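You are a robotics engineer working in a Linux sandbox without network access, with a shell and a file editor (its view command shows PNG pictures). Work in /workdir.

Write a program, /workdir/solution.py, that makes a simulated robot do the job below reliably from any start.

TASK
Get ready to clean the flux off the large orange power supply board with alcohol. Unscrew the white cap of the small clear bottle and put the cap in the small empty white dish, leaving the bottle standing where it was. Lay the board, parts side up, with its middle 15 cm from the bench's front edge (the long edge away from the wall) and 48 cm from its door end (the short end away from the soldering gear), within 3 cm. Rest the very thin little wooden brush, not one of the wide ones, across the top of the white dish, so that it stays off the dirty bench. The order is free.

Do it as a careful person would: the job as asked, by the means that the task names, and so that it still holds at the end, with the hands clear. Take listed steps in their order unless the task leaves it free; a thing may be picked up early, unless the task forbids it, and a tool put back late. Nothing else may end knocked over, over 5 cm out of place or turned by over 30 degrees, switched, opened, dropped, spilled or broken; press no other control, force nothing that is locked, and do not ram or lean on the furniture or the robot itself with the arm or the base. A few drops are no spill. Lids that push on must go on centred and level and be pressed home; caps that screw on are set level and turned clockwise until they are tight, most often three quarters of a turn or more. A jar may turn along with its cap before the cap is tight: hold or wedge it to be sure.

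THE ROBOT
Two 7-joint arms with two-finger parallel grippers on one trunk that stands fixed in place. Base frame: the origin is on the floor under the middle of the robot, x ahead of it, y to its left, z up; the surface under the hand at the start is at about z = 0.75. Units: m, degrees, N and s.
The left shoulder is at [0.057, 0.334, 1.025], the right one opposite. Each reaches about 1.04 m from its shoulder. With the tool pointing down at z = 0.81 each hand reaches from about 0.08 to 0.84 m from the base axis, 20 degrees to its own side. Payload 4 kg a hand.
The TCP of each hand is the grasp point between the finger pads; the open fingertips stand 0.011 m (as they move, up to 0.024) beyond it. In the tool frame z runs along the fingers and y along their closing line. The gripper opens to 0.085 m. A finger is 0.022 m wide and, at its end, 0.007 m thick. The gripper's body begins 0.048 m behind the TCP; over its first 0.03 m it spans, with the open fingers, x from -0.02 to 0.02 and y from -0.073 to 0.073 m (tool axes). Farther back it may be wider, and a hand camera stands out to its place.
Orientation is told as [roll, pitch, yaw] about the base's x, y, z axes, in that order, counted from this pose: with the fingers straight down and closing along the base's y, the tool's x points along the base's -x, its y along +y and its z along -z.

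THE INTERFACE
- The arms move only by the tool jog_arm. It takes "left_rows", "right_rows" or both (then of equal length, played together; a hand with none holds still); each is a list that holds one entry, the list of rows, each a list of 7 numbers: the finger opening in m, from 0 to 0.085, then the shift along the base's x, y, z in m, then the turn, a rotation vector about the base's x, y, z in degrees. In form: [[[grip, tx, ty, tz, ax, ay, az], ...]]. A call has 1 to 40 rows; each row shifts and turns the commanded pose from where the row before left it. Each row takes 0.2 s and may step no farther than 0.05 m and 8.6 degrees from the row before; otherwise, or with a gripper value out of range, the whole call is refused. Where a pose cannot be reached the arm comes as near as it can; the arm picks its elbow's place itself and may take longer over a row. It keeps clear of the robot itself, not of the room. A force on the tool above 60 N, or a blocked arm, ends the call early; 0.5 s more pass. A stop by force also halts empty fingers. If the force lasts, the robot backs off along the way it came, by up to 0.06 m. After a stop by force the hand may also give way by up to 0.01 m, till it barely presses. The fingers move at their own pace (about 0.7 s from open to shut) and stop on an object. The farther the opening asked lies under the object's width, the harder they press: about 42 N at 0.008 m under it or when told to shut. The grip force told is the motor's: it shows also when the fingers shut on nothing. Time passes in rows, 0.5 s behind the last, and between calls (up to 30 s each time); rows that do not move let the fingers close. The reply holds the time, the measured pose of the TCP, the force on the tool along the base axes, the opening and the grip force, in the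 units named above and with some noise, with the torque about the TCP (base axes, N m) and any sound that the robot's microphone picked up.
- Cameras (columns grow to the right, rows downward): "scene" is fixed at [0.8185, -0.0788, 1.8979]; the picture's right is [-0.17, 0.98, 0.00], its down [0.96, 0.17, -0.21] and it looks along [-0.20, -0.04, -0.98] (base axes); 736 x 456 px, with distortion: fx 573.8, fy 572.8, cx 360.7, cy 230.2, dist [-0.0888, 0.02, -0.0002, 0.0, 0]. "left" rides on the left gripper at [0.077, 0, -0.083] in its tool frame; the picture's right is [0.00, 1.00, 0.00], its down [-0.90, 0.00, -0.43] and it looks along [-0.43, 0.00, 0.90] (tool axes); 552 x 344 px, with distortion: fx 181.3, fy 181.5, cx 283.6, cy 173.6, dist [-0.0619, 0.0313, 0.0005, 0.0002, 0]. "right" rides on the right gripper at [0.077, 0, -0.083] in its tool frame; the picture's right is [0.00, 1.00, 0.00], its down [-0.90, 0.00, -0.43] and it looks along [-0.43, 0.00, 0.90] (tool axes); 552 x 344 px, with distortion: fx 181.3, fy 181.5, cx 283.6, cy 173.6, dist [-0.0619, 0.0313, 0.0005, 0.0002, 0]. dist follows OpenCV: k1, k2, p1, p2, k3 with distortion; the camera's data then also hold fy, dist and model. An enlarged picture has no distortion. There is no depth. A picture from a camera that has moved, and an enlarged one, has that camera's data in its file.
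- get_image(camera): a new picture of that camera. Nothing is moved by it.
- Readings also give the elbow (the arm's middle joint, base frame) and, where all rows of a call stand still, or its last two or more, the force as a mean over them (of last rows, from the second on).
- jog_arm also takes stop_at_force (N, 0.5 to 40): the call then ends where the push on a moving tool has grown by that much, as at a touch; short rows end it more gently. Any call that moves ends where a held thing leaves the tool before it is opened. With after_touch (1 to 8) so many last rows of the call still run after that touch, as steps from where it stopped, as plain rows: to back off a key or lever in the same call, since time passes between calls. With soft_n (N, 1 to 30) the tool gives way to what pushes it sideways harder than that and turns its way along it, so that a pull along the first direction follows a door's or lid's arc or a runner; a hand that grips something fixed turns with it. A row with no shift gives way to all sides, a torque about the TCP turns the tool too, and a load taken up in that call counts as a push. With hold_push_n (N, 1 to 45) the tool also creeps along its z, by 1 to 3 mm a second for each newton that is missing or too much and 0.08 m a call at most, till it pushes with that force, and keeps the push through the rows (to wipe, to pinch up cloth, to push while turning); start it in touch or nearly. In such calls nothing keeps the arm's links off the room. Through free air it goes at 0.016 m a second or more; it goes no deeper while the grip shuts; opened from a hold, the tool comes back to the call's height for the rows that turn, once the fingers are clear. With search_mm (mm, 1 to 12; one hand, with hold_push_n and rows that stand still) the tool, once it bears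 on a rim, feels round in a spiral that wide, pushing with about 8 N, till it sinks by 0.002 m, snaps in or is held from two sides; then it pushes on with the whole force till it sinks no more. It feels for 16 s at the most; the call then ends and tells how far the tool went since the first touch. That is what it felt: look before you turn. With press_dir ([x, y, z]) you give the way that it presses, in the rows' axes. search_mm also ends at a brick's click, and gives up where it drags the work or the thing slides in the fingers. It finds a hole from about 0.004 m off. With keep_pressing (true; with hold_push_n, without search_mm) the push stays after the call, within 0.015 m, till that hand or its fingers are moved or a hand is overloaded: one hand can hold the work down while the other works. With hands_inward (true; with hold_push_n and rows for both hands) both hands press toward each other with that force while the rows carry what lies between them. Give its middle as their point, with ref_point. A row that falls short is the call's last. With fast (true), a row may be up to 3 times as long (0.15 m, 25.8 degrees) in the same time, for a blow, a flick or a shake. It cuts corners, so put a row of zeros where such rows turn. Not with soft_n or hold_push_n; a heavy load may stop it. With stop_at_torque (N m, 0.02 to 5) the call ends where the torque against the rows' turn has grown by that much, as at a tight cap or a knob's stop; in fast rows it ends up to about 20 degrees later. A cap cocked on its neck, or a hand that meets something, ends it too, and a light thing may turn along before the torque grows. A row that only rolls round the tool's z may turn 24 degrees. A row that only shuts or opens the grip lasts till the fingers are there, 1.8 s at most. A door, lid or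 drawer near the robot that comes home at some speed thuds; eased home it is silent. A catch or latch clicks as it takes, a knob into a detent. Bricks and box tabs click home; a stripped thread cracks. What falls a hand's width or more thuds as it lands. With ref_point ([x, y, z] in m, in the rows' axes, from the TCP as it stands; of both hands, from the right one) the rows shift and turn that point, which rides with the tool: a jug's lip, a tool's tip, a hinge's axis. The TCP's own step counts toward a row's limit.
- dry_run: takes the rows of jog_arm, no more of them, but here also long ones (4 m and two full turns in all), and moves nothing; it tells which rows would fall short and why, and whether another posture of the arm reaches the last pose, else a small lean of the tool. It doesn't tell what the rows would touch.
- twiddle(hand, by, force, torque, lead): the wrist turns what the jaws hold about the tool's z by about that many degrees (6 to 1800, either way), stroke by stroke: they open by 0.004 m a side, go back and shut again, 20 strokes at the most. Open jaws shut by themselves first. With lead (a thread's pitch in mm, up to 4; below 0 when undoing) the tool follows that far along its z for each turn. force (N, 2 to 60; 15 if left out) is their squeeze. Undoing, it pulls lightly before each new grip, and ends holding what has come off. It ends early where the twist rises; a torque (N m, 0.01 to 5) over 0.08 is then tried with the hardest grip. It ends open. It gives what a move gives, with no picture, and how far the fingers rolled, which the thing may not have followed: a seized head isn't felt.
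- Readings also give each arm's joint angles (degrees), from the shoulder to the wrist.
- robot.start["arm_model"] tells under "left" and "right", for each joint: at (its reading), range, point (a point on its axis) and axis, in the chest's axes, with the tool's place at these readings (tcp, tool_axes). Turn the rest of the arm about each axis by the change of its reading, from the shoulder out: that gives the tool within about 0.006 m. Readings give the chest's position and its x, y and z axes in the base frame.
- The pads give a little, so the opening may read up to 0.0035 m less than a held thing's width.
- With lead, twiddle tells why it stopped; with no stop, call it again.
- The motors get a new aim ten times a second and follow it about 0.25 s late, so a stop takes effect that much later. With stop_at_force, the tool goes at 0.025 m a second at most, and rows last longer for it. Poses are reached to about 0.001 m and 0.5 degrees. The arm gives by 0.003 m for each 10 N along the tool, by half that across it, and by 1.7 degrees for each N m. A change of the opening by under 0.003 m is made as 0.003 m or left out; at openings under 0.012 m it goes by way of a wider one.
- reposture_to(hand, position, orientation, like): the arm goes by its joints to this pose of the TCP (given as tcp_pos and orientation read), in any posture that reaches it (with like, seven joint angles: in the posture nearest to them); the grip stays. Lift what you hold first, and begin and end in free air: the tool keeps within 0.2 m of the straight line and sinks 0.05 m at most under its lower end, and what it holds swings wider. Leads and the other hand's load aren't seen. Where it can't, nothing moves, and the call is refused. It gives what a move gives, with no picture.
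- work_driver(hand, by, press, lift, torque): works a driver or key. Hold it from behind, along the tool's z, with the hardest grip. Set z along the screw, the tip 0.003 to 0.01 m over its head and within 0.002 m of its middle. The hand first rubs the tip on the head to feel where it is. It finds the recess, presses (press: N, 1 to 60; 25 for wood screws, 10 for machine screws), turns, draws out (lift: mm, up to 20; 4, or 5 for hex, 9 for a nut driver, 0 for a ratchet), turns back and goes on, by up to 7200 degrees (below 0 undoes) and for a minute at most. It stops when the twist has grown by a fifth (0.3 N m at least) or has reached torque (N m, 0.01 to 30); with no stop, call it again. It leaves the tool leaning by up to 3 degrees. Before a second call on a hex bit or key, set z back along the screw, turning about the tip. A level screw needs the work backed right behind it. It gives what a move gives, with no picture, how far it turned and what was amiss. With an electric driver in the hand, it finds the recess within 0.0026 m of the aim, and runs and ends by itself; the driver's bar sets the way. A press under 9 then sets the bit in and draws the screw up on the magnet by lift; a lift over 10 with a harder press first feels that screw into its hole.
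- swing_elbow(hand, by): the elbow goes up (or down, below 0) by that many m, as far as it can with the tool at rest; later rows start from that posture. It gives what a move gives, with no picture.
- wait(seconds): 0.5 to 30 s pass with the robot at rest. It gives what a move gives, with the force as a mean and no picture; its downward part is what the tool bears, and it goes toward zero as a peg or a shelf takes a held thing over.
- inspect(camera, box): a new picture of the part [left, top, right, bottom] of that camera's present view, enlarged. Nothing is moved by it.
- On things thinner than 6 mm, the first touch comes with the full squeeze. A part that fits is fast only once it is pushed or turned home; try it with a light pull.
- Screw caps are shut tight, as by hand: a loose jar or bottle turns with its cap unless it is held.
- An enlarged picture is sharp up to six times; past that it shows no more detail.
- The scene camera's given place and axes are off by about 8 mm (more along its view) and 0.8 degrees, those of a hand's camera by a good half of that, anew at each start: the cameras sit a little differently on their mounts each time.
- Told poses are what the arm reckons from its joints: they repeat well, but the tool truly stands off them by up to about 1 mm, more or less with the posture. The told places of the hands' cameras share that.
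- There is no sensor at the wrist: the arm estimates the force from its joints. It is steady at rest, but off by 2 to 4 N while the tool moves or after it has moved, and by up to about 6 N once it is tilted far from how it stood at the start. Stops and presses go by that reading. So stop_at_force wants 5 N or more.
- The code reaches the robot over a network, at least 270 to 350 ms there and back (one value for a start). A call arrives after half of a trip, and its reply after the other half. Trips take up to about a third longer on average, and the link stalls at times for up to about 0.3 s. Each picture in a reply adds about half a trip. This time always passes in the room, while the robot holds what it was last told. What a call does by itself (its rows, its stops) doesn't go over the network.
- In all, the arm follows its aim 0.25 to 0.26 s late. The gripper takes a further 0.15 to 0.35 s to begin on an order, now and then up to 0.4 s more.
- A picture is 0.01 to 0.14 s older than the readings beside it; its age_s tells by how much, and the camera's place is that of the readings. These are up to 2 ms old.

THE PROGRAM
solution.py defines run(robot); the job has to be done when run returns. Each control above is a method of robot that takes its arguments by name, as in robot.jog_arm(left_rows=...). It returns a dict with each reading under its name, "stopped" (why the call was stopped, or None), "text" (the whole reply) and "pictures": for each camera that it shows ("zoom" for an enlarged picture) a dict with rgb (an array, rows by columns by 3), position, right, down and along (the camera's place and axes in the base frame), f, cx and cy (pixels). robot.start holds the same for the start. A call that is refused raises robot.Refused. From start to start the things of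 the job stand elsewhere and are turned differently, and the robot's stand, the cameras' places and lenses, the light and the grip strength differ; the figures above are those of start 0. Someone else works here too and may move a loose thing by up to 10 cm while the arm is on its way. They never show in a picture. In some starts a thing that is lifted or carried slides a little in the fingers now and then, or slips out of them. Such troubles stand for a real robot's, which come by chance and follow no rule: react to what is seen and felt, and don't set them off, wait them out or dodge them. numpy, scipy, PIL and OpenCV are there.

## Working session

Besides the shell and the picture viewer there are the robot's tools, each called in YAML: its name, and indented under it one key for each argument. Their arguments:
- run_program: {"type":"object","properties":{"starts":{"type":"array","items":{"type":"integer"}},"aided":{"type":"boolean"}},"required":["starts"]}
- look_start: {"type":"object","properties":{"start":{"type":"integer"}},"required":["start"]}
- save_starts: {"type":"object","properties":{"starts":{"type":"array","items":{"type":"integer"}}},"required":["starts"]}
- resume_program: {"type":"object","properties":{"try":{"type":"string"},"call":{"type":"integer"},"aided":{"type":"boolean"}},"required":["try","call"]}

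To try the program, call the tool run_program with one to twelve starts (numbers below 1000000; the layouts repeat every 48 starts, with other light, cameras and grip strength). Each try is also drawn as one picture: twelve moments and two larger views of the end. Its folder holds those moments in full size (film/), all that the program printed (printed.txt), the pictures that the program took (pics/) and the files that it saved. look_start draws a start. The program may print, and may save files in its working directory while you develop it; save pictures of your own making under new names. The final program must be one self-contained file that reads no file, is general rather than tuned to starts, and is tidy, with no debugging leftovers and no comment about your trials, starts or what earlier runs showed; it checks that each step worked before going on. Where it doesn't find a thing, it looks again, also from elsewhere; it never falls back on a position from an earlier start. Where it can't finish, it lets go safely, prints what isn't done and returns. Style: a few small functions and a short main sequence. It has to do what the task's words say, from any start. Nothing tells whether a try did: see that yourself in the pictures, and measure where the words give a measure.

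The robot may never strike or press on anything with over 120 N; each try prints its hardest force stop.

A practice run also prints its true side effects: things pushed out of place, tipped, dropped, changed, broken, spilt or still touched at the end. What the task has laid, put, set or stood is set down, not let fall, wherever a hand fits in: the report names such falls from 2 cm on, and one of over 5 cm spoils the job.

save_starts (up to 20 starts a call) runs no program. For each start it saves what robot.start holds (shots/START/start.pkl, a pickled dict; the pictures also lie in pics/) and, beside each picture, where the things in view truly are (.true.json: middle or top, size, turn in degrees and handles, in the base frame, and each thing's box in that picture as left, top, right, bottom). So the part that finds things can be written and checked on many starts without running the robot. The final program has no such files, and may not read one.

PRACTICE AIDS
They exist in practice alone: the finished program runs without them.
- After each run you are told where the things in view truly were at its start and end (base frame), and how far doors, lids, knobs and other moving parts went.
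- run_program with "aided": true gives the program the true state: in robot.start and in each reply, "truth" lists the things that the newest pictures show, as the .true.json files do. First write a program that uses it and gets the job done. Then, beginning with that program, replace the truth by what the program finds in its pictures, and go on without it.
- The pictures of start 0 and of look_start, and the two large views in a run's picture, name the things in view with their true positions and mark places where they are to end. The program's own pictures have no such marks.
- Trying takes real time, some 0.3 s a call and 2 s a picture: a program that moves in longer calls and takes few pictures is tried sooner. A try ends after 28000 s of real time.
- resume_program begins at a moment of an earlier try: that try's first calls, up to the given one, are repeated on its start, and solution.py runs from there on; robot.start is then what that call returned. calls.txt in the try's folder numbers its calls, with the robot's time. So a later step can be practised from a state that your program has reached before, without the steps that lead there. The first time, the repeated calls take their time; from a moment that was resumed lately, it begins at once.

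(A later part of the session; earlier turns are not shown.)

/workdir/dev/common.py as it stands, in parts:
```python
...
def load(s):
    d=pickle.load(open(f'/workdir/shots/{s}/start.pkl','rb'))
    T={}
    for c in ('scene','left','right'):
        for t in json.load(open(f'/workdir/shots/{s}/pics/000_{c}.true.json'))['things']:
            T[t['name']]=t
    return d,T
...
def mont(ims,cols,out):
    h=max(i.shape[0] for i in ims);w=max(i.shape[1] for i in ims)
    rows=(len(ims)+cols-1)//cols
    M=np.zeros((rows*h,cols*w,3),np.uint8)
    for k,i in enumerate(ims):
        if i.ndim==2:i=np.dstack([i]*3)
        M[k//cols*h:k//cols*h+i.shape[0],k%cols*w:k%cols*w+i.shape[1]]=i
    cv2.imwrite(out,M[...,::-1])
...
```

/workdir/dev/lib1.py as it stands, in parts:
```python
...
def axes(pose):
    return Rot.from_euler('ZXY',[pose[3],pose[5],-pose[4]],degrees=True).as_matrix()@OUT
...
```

```bash
cd /workdir; head -7 runs/006_start25/printed.txt | cut -c1-200; cd dev; cat >> common.py <<'E'
def loadlog(d):
    L=pickle.load(open(f'/workdir/runs/{d}/log.pkl','rb'))
    for e in L: e['pic']['rgb']=cv2.imdecode(e['pic']['rgb'],1)
    return L
E
python3 -c "
from common import *
L=loadlog('006_start20')
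ims=[cv2.resize(e['pic']['rgb'],(414,258),interpolation=cv2.INTER_AREA) for e in L]
mont([ims[i] for i in (0,2,4,6,1,3,5,7,8,9,10,11,12,13,14,15)],4,'m0.png')"
```

```text
move left [0.63, 0.16, 0.89, -180.0, 0.0, 0.0] err [0.3, 0.2, -0.2, 0.0, -0.0, 0.0] q [37.0, 50.0, 46.0, 65.0, -34.0, 78.0, -176.0] F [2.2, 2.5, 0.0] [-0.31, 0.39, 0.01] g 0.0852 0.0 t 2.1
move right [0.63, -0.22, 0.89, 180.0, 0.0, 0.0] err [1.0, 0.6, 0.3, -0.0, 0.1, -0.1] q [-2.0, 46.0, -26.0, 66.0, 20.0, 72.0, 156.0] F [0.1, 0.9, 1.5] [-0.31, -0.07, -0.11] g 0.0852 0.3 t 2.1
   >> left hand out of reach, approached as far as the arm can: row 4 (row 4: joint 7 at its end (1 is at the shoulder); short by 0.0 m and 7.0 degrees)
move left [0.63, 0.16, 0.89, -90.0, 0.0, 0.0] err [-0.9, 0.4, -0.4, -71.3, 0.1, 0.0] q [45.0, 79.0, 112.0, 66.0, -89.0, 115.0, -176.0] F [0.1, 1.0, 0.1] [-0.1, -0.01, 0.1] g 0.0852 0.0 t 5.3
move right [0.63, -0.22, 0.89, 90.0, 0.0, 0.0] err [0.6, 0.3, 1.1, 62.4, 0.1, 0.0] q [1.0, 45.0, -20.0, 67.0, 15.0, 71.0, 132.0] F [-0.2, -0.6, 0.4] [-0.04, -0.13, -0.06] g 0.0852 0.0 t 5.3
   >> left hand out of reach, approached as far as the arm can: row 1 (row 1: joint 7 at its end (1 is at the shoulder); short by 0.0 m and 7.0 degrees)
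move left [0.63, 0.16, 0.89, 0.0, 0.0, 0.0] err [-0.9, 0.3, -0.2, -161.3, 0.1, 0.1] q [45.0, 79.0, 112.0, 66.0, -89.0, 115.0, -176.0] F [0.1, 1.1, 0.2] [-0.12, 0.0, 0.12] g 0.0852 0.0 t 7.4
```

View /workdir/dev/m0.png

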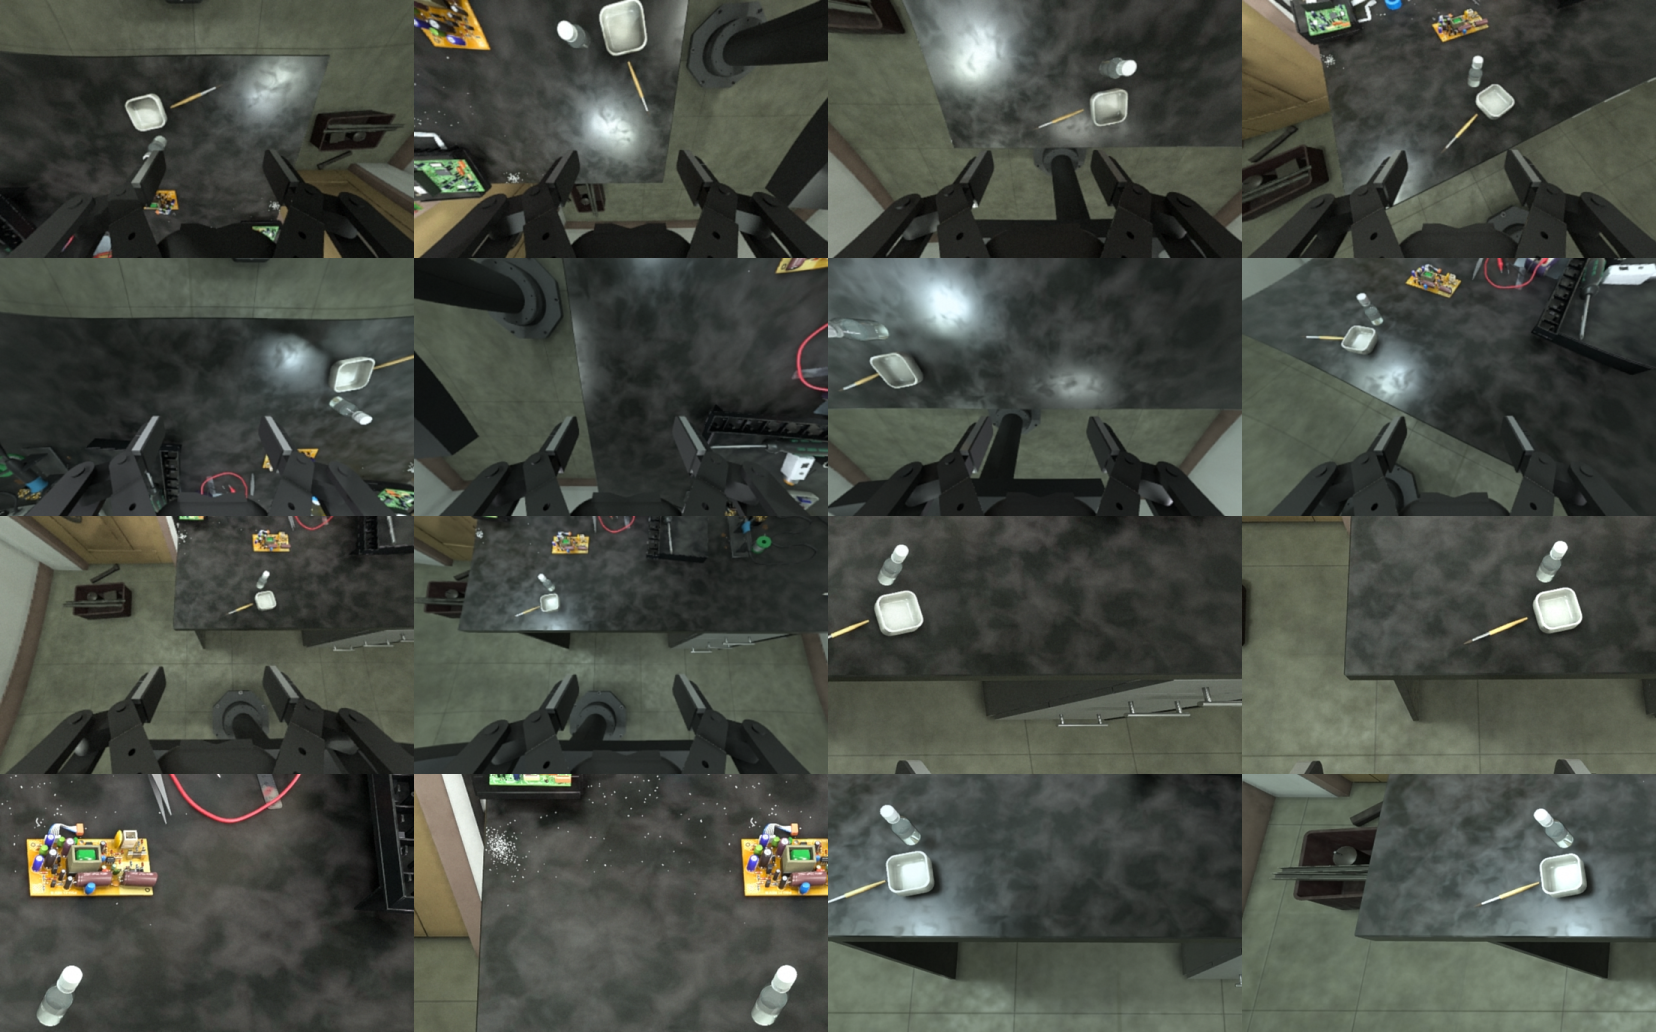

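```bash
cd /workdir/dev; cat > vis.py <<'E'
import cv2
import numpy as np
from scipy.optimize import least_squares
from scipy.spatial.transform import Rotation as Rot
BENCH=0.75

class View:
    """A picture with its camera; mount is the error of the camera's mount (shift, turn)."""

    def __init__(self, picture, mount=np.zeros(6)):
        told = np.column_stack([picture[k] for k in ("right", "down", "along")])
        self.rgb = picture["rgb"]
        self.axes = told @ Rot.from_rotvec(mount[3:]).as_matrix()
        self.place = picture["position"] + told @ mount[:3]
        self.focus = np.array([picture["f"], picture.get("fy", picture["f"])])
        self.middle = np.array([picture["cx"], picture["cy"]])
        self.dist = np.array(picture.get("dist", np.zeros(5)), float)

    def pixels(self, points):
        seen = (np.asarray(points) - self.place) @ self.axes
        x, y = np.moveaxis(seen[..., :2] / np.maximum(seen[..., 2:], 1e-3), -1, 0)
        k1, k2, p1, p2, k3 = self.dist
        r = x * x + y * y
        bend = 1 + r * (k1 + r * (k2 + r * k3)) + 2 * p1 * y + 2 * p2 * x
        return np.stack([x * bend + p2 * r, y * bend + p1 * r], -1) * self.focus + self.middle

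    def points(self, pixels, z):
        flat = ((np.asarray(pixels, float) - self.middle) / self.focus).reshape(-1, 1, 2)
        flat = cv2.undistortPoints(flat, np.eye(3), self.dist)[:, 0]
        rays = np.c_[flat, np.ones(len(flat))] @ self.axes.T
        return self.place + rays * (z - self.place[2]) / rays[:, 2:]

    def from_above(self, corner, size, z, cell):
        x, y = np.meshgrid(*(c + np.arange(0, s, cell) for c, s in zip(corner, size)), indexing="ij")
        grid = self.pixels(np.stack([x, y, np.full_like(x, z)], -1)).clip(-1e4, 1e4).astype(np.float32)
        inside = ((grid >= 1) & (grid <= np.array(self.rgb.shape[1::-1]) - 2)).all(-1)
        return cv2.remap(self.rgb.astype(np.float32), grid, None, cv2.INTER_LINEAR,borderMode=cv2.BORDER_REPLICATE), inside

def blur(image, sigma):
    return cv2.GaussianBlur(image, (0, 0), sigma)

def bench_matches(a, b, centre, cell=0.001, patch=25, reach=50, thr=0.7):
    corner = np.asarray(centre) - 0.25
    maps = []
    for view in (a, b):
        rgb, inside = view.from_above(corner, (0.5, 0.5), BENCH, cell)
        grey = np.log(rgb.mean(-1) + 10)
        maps.append(np.tanh(8 * (blur(grey, 1.5) - blur(grey, 8))) * inside)
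    pairs = []
    for i in range(reach, 500 - reach, patch):
        for j in range(reach, 500 - reach, patch):
            part = maps[0][i - patch:i + patch, j - patch:j + patch]
            if part.all():
                fit = cv2.matchTemplate(maps[1][i - reach:i + reach, j - reach:j + reach], part, cv2.TM_CCOEFF_NORMED)
                if fit.max() > thr:
                    shift = np.array(np.unravel_index(fit.argmax(), fit.shape)) - reach + patch
                    pairs.append([view.pixels([*(corner + cell * at), BENCH])
                                  for view, at in ((a, np.array([i, j])), (b, shift + [i, j]))])
    return np.reshape(pairs, (-1, 2, 2))

def mount_error(pictures, centre, **k):
    links = [(a, b, bench_matches(View(a), View(b), centre, **k)) for n, a in enumerate(pictures) for b in pictures[:n]]

    def gaps(mount):
        apart = [View(a, mount).points(m[:, 0], BENCH) - View(b, mount).points(m[:, 1], BENCH)
                 for a, b, m in links if len(m)]
        return np.concatenate([d[:, :2].ravel() for d in apart] + [0.1 * mount])

    mount = np.zeros(6)
    for scale in (0.005, 0.001):
        mount = least_squares(gaps, mount, loss="cauchy", f_scale=scale, x_scale=0.005).x
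    return mount, [len(l[2]) for l in links], np.median(np.abs(gaps(mount)))
E
cat > c1.py <<'E'
from common import *
from vis import *
import time
M={}
for s in (0,2,3,4,6,10,17,20,28,29,30):
    L=loadlog(f'006_start{s}')
    for h in ('left','right'):
        E=[e for e in L if e['cam']==h and e['tag'] in('cal','home')]
        t=time.time()
        m,n,r=mount_error([e['pic'] for e in E],E[0]['pose'][:2]+[.03,0])
        m2,_,_=mount_error([e['pic'] for e in E[:4]],E[0]['pose'][:2]+[.03,0])
        M[s,h]=m
        print(s,h[0],np.round(m*1e3,1),np.round((m2-m)*1e3,1),sum(n),min(n),round(r*1e3,2),round(time.time()-t,1))
pickle.dump(M,open('mounts.pkl','wb'))
E
python3 c1.py
```

```text
0 l [-0.1  0.5 -3.5  5.1  2.   0.3] [ 0.4 -0.  -0.6 -0.2 -0.8 -2.5] 1231 80 0.47 3.6
0 r [-4.8  2.1 -3.6 -6.8  1.   2.3] [ 0.3 -0.  -0.7 -0.6 -0.9 -3.3] 1167 65 0.46 3.7
2 l [2.1 4.9 0.2 2.  3.7 8.8] [ 0.2 -0.4  2.4 -0.2 -1.  -0.9] 1063 58 0.51 3.7
2 r [ 4.5  0.6 -6.4 -7.3 -1.3  4.3] [ 0.1  0.3  0.   1.  -0.1 -0.9] 1221 77 0.43 3.7
3 l [-1.1 -5.5 -5.4 -1.   2.1  0.7] [ 0.8 -0.5  3.1 -0.9 -3.  -1.4] 1122 47 0.57 3.3
3 r [-0.9  2.3  2.5 -6.4 -1.9 -1.4] [ 0.5  0.  -1.6 -0.8 -1.6 -2.8] 1162 71 0.39 3.4
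4 l [ 1.7 -0.9 -6.2  1.   2.7  0.8] [ 0.2 -0.2  1.3 -0.3 -0.8 -1.2] 982 49 0.49 3.9
4 r [-2.2  0.8  2.8  4.2 -4.5 14.1] [ 0.1 -0.1 -1.2 -0.9 -0.4 -1. ] 1150 72 0.46 3.9
6 l [ 0.6  3.1 -0.8  2.3 -2.2 -6. ] [ 0.2 -0.3  1.4 -0.3 -0.7 -0.9] 1217 81 0.45 3.5
6 r [-5.6 -4.4 -3.3  2.4  6.1 -3.8] [-0.1  0.1 -1.6 -0.2  0.2 -2. ] 1194 67 0.52 3.7
10 l [-3.2 -0.1  0.   6.2  2.3  5.3] [ 0.7 -0.3 -0.  -0.7 -2.  -1.8] 1136 72 0.57 3.4
10 r [ 2.9 -2.9 -2.1  2.9  2.9  2.4] [ 0.2  1.  -4.6  1.9 -1.4 -0. ] 1300 80 0.51 3.3
17 l [-0.  -1.3  3.8 -6.7 12.9 -3.4] [-0.2  0.3 -0.1  1.1  0.7 -0.9] 1121 61 0.41 3.5
17 r [-3.  -2.6 -7.5  3.1  7.2  1. ] [ 0.   0.4 -0.8  1.1 -0.2  0.2] 1243 81 0.39 3.5
20 l [-1.4  5.   2.2  0.7  3.  11.6] [ 0.6 -0.2  1.7  0.3 -2.  -2.9] 983 54 0.62 3.5
20 r [-0.  -3.3 -1.3 -4.6  8.7 -0.1] [ 0.2  0.7 -1.8  1.6 -1.  -0.7] 1254 80 0.41 3.7
28 l [ 3.8 -1.9  1.2 -1.6  0.7 -2.6] [ 0.5  0.3 -0.9  1.2 -1.  -4.6] 1027 48 0.69 3.3
28 r [-1.7 -3.2  2.  -6.9  8.8  0.9] [ 0.6 -0.2  0.4 -0.9 -1.5 -2.8] 1223 73 0.35 3.0
29 l [ 2.5  1.   2.4 -3.7 -0.6  7.6] [ 0.7 -0.5  2.1 -0.8 -2.5 -2.6] 1209 79 0.49 3.3
29 r [ 1.  -3.4 -3.   4.3 -3.5 -2.5] [-0.3  0.6 -3.6  1.   0.3  0.4] 1198 76 0.45 3.5
30 l [ 3.9  0.5 -1.1 -2.4  4.2 -3.4] [-0.1 -0.8  6.8 -0.2 -1.1 -1.2] 1118 74 0.79 3.2
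30 r [ 6.  -2.9 -3.7  4.5  3.7 -4. ] [-0.2  0.  -1.5 -0.4  0.7 -0.4] 1282 84 0.42 3.3
```

```bash
cd /workdir/dev; cat > c2.py <<'E'
from common import *
from vis import *
M=pickle.load(open('mounts.pkl','rb'))
rows=[]
Z={'lid':(.813,.02),'cleaning dish':(.77,.05),'fine flux brush':(.7527,.06),'power supply board':(.771,.025)}
for s in (0,2,3,4,6,10,17,20,28,29,30):
    L=loadlog(f'006_start{s}');col=[]
    for e in L:
        if e['tag'] in Z:
            z,h=Z[e['tag']];c=np.array(e['T'][e['tag']]['centre'][:2])
            if 'board' in e['tag']:c+=[-.0136,.0113]
            im,_=View(e['pic'],M[s,e['cam']]).from_above(c-h,(2*h,2*h),z,h/80)
            im=im.astype(np.uint8)[:160,:160].copy();cv2.drawMarker(im,(80,80),(255,0,0),0,10,1)
            if e['tag']=='lid':
                for a in range(0,360,30):cv2.circle(im,(int(80.5+36*np.cos(np.radians(a))),int(80.5+36*np.sin(np.radians(a)))),1,(255,0,0),-1)
            col.append(im)
    rows.append(np.vstack(col))
mont(rows,11,'m0.png')
E
python3 c2.py
```

```text
(no output)
```

View /workdir/dev/m0.png

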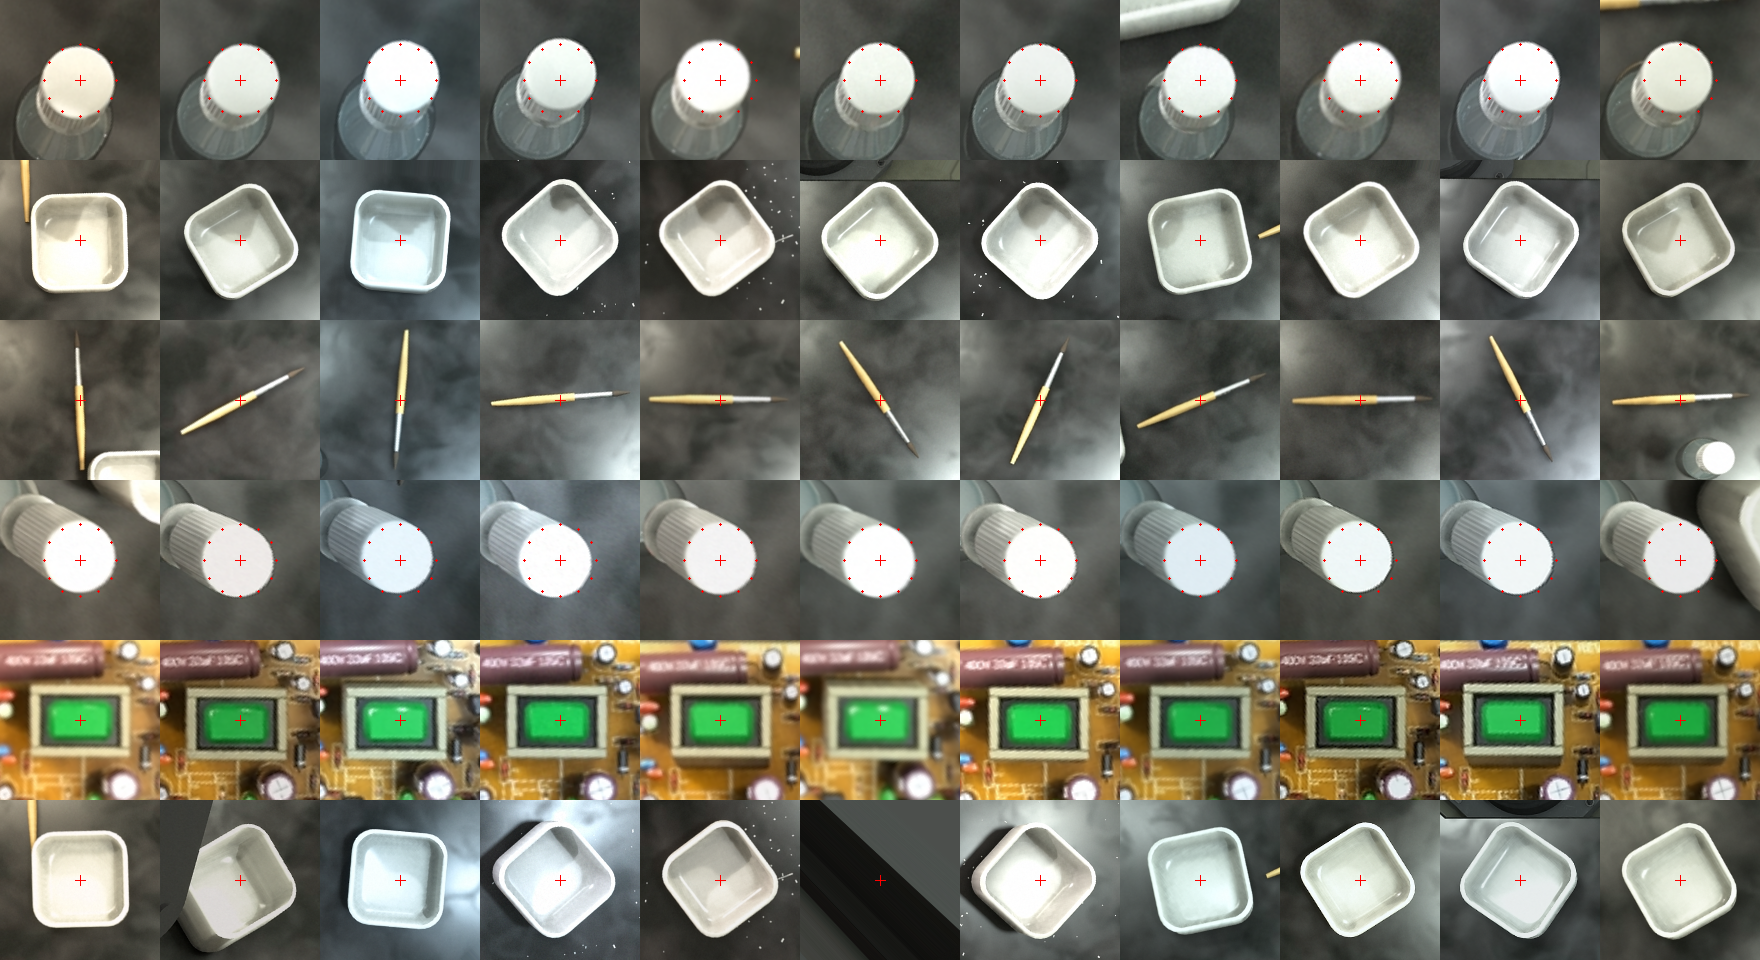

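```bash
cd /workdir/dev; cat >> vis.py <<'E'

from collections import namedtuple
Shape = namedtuple("Shape", "z symmetry cell least parts")
Found = namedtuple("Found", "xy yaw score")

def unit(degrees):
    return np.stack([np.cos(np.radians(degrees)), np.sin(np.radians(degrees))], -1)

def turned(points, degrees):
    return np.asarray(points) @ [unit(degrees), unit(degrees + 90)]

def rounded(length, width, radius=0.0):
    around = unit(np.arange(2.5, 360, 5))
    return radius * around + np.sign(around) * (np.array([length, width]) / 2 - radius)

def rod(*sections):
    return np.vstack([sections, np.multiply(sections[::-1], [1, -1])])

HANDLE = rod((-0.0515, 0.0013), (-0.03, 0.0022), (-0.008, 0.0027), (0.01, 0.0025))
FERRULE = rod((0.01, 0.0021), (0.038, 0.0016))
SHAPES = {
    "cap": Shape(0.813, 1, 0.001, 0.5, [("white", rounded(0.018, 0.018, 0.009))]),
    "dish": Shape(0.770, 90, 0.0015, 0.5, [("white", rounded(0.06, 0.06, 0.013))]),
    "brush": Shape(0.7527, 360, 0.001, 0.5, [("tan", HANDLE), ("white", FERRULE)]),
    "board": Shape(0.753, 180, 0.002, 0.3, [("tan", rounded(0.133, 0.074))]),
    "transformer": Shape(0.771, 180, 0.001, 0.5, [("green", rounded(0.02, 0.013, 0.002))]),
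}

def tints(rgb):
    r, g, b = np.moveaxis(rgb, -1, 0)
    total = r + g + b + 40
    return {"white": np.log(total / np.percentile(total, 25)),
            "tan": ((r + g) / 2 - b - np.maximum(g - r, 0)*2) / total / 0.13,
            "green": (g - np.maximum(r, b)) / total / 0.25}

def slopes(image):
    return np.dstack(np.gradient(image)).astype(np.float32)

def best_fit(view, shape, centre, reach, cell, yaws, allowed=None):
    n = int(max(np.hypot(*outline.T).max() for _, outline in shape.parts) / cell) + 4
    corner = np.asarray(centre) - reach
    rgb, inside = view.from_above(corner - n * cell, np.zeros(2)+2 * (reach + n * cell), shape.z, cell)
    layers = tints(blur(rgb, 1))
    edges = {tint: slopes(layers[tint]) for tint, _ in shape.parts}
    edges = {tint: e * inside[..., None] / (np.linalg.norm(e, axis=-1, keepdims=True) + 0.03) for tint, e in edges.items()}
    colour = layers[shape.parts[0][0]].clip(0, 1).astype(np.float32)
    best = Found(centre, 0, -1)
    full=None
    for yaw in yaws:
        agreement, length, fills = 0, 0, []
        for tint, outline in shape.parts:
            corners = np.int32(16 * (turned(outline, yaw)[:, ::-1] / cell * 4 + 4 * n + 1.5))
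            mask = cv2.fillPoly(np.zeros((8 * n + 4,) * 2, np.float32), [corners], 1, shift=4)
            mask = cv2.resize(mask, None, fx=0.25, fy=0.25, interpolation=cv2.INTER_AREA)
            agreement += cv2.matchTemplate(edges[tint], slopes(mask), cv2.TM_CCORR)
            length += np.linalg.norm(slopes(mask), axis=-1).sum()
            fills.append(mask / mask.sum())
        score = agreement / length * np.sqrt(cv2.matchTemplate(colour, fills[0], cv2.TM_CCORR).clip(0))
        full=score if full is None else np.maximum(full,score)
        at = np.unravel_index(score.argmax(), score.shape)
        if score[at] > best.score:
            best = Found(corner + cell * np.array(at), yaw, float(score[at]))
    best_fit.full=(corner,cell,full)
    return best

def find(view, shape, centre, reach):
    rough = best_fit(view, shape, centre, reach, shape.cell, range(0, shape.symmetry, 5))
    find.full=best_fit.full
    fine = best_fit(view, shape, rough.xy, 0.004, shape.cell / 3, rough.yaw + np.arange(-3, 3.1, 0.5))
    return fine._replace(score=rough.score)
E
cat > c3.py <<'E'
from common import *
from vis import *
import time,sys
M=pickle.load(open('mounts.pkl','rb'))
N={'cap':('lid',[0,0]),'dish':('cleaning dish',[0,0]),'brush':('fine flux brush',[0,0]),'board':('power supply board',[-.01,0]),'transformer':('power supply board',[-.0136,.0113])}
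res={}
for s in (0,2,3,4,6,10,17,20,28,29,30):
    L=loadlog(f'006_start{s}');k=0
    for e in L:
        if e['tag'] in('cal','home'):continue
        v=View(e['pic'],M.get((s,e['cam']),np.zeros(6)))
        for n,(tn,off) in N.items():
            if e['tag'] not in('tile',tn):continue
            t=e['T'][tn];c=np.array(t['centre'][:2])+off;sh=SHAPES[n]
            uv=v.pixels([*c,sh.z]);H,W=v.rgb.shape[:2]
            vis=40<uv[0]<W-40 and 40<uv[1]<H-40
            mid=v.points([[W/2,H/2]],sh.z)[0,:2]
            t0=time.time()
            if e['tag']=='tile':
                if not vis or np.abs(mid-c).max()>.25:continue
                f=find(v,sh,mid,.3)
            else:f=find(v,sh,c+[.01,.02],.07)
            co,cell,full=find.full
            X,Y=np.meshgrid(co[0]+cell*np.arange(full.shape[0]),co[1]+cell*np.arange(full.shape[1]),indexing='ij')
            near=np.hypot(X-c[0],Y-c[1])<(.06 if e['cam']=='scene' else .04)
            dy=(f.yaw-t['yaw']+sh.symmetry/2)%sh.symmetry-sh.symmetry/2
            res.setdefault((n,e['cam'],e['tag']=='tile'),[]).append((s,full[near].max(),full[~near].max(),*(f.xy-c)*1e3,dy,time.time()-t0))
for k,r in sorted(res.items()):
    r=np.array(r);ok=r[:,1]>r[:,2]
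    print(k,len(r),'true',np.round(np.percentile(r[:,1],[0,20,50]),2),'false',np.round(np.percentile(r[:,2],[50,100]),2),'bad',r[~ok,0],'mean',np.round(r[ok,3:6].mean(0),1),'max',np.round(np.abs(r[ok,3:6]).max(0),1),'t',round(r[:,6].mean(),1))
E
python3 c3.py
```

```text
Still running in the background as job /tmp/bash_jobs.1000/b21902168228 (pid 1706).
```

```bash
cat /tmp/bash_jobs.1000/b21902168228/stdout
```

```text
('board', 'left', True) 12 true [0.38 0.42 0.43] false [0.26 0.32] bad [] mean [-1.8  1.5  1. ] max [5.9 4.7 3. ] t 0.9
('board', 'right', False) 11 true [0.52 0.57 0.59] false [0.29 0.34] bad [] mean [ 1.3 -0.8 -0. ] max [2.  3.3 1. ] t 0.4
('board', 'right', True) 13 true [0.34 0.36 0.4 ] false [0.33 0.42] bad [10. 10.] mean [-2.6 -4.1  0.5] max [5.7 6.8 2. ] t 0.9
('board', 'scene', True) 11 true [0.13 0.4  0.54] false [0.27 0.38] bad [3.] mean [ 1.1 -3.5  0.4] max [18.  35.7  1.5] t 0.9
('brush', 'left', False) 11 true [0.42 0.6  0.66] false [0.48 0.55] bad [] mean [-0.2  0.2  0.7] max [1.7 3.  2. ] t 1.7
('brush', 'left', True) 15 true [0.38 0.45 0.51] false [0.43 0.56] bad [ 2.  6. 10. 29. 30.] mean [-1.6 -0.5 -1.1] max [4.9 4.5 3. ] t 16.9
('brush', 'right', True) 15 true [0.29 0.46 0.56] false [0.47 0.53] bad [2. 6.] mean [-1.2 -1.5 -0.6] max [4.4 3.4 3. ] t 16.8
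('brush', 'scene', True) 10 true [0.42 0.43 0.48] false [0.53 0.56] bad [ 3.  4.  6. 10. 17. 20. 29.] mean [ -7.5 -12.5   0.8] max [21.3 32.   2.5] t 16.6
('cap', 'left', False) 11 true [0.84 0.85 0.86] false [0.31 0.45] bad [] mean [-0.6 -0.2 -0.2] max [1.7 1.7 0.5] t 0.0
('cap', 'left', True) 28 true [0.65 0.76 0.79] false [0.58 0.65] bad [] mean [-1.1 -0.9 -0.1] max [2.9 3.1 0.5] t 0.2
('cap', 'right', False) 11 true [0.8  0.83 0.85] false [0.42 0.5 ] bad [] mean [-0.4 -0.6 -0.1] max [1.  1.3 0.5] t 0.1
('cap', 'right', True) 24 true [0.64 0.72 0.76] false [0.55 0.62] bad [] mean [-1.3 -1.8 -0.1] max [3.3 2.7 0.5] t 0.2
('cap', 'scene', True) 11 true [0.69 0.79 0.81] false [0.56 0.64] bad [] mean [-3.8 -1.2 -0. ] max [18.4 29.8  0.5] t 0.2
('dish', 'left', False) 11 true [0.8  0.82 0.84] false [0.23 0.32] bad [] mean [-0.3 -0.4  0.1] max [2. 2. 1.] t 0.2
('dish', 'left', True) 14 true [0.67 0.73 0.82] false [0.27 0.48] bad [] mean [-1.7 -0.4  0.2] max [3.7 1.1 2.5] t 0.8
('dish', 'right', False) 11 true [0.01 0.71 0.82] false [0.22 0.33] bad [10.] mean [-0.3 -1.2  0.1] max [1.  2.5 2. ] t 0.2
('dish', 'right', True) 16 true [0.59 0.67 0.76] false [0.39 0.5 ] bad [] mean [-2.4 -2.6 -0.3] max [5.1 4.7 1.5] t 0.8
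('dish', 'scene', True) 10 true [0.25 0.72 0.82] false [0.39 0.67] bad [17.] mean [-4.5 -4.1  0. ] max [18.1 31.4  1. ] t 0.7
('transformer', 'left', True) 12 true [0.72 0.75 0.77] false [0.21 0.47] bad [] mean [-0.8 -0.5 -0.1] max [4.4 3.  2.5] t 2.0
('transformer', 'right', False) 11 true [0.78 0.85 0.86] false [0.1  0.13] bad [] mean [ 0.4 -1.  -0. ] max [1.  2.  0.5] t 0.2
('transformer', 'right', True) 10 true [0.73 0.77 0.79] false [0.08 0.4 ] bad [] mean [-0.7 -3.3 -0.8] max [3.5 4.3 2.5] t 1.8
('transformer', 'scene', True) 11 true [0.1  0.31 0.78] false [0.19 0.37] bad [ 3. 10. 17.] mean [-1.5 -6.2 -0.2] max [19.4 33.3  2.5] t 1.9
```

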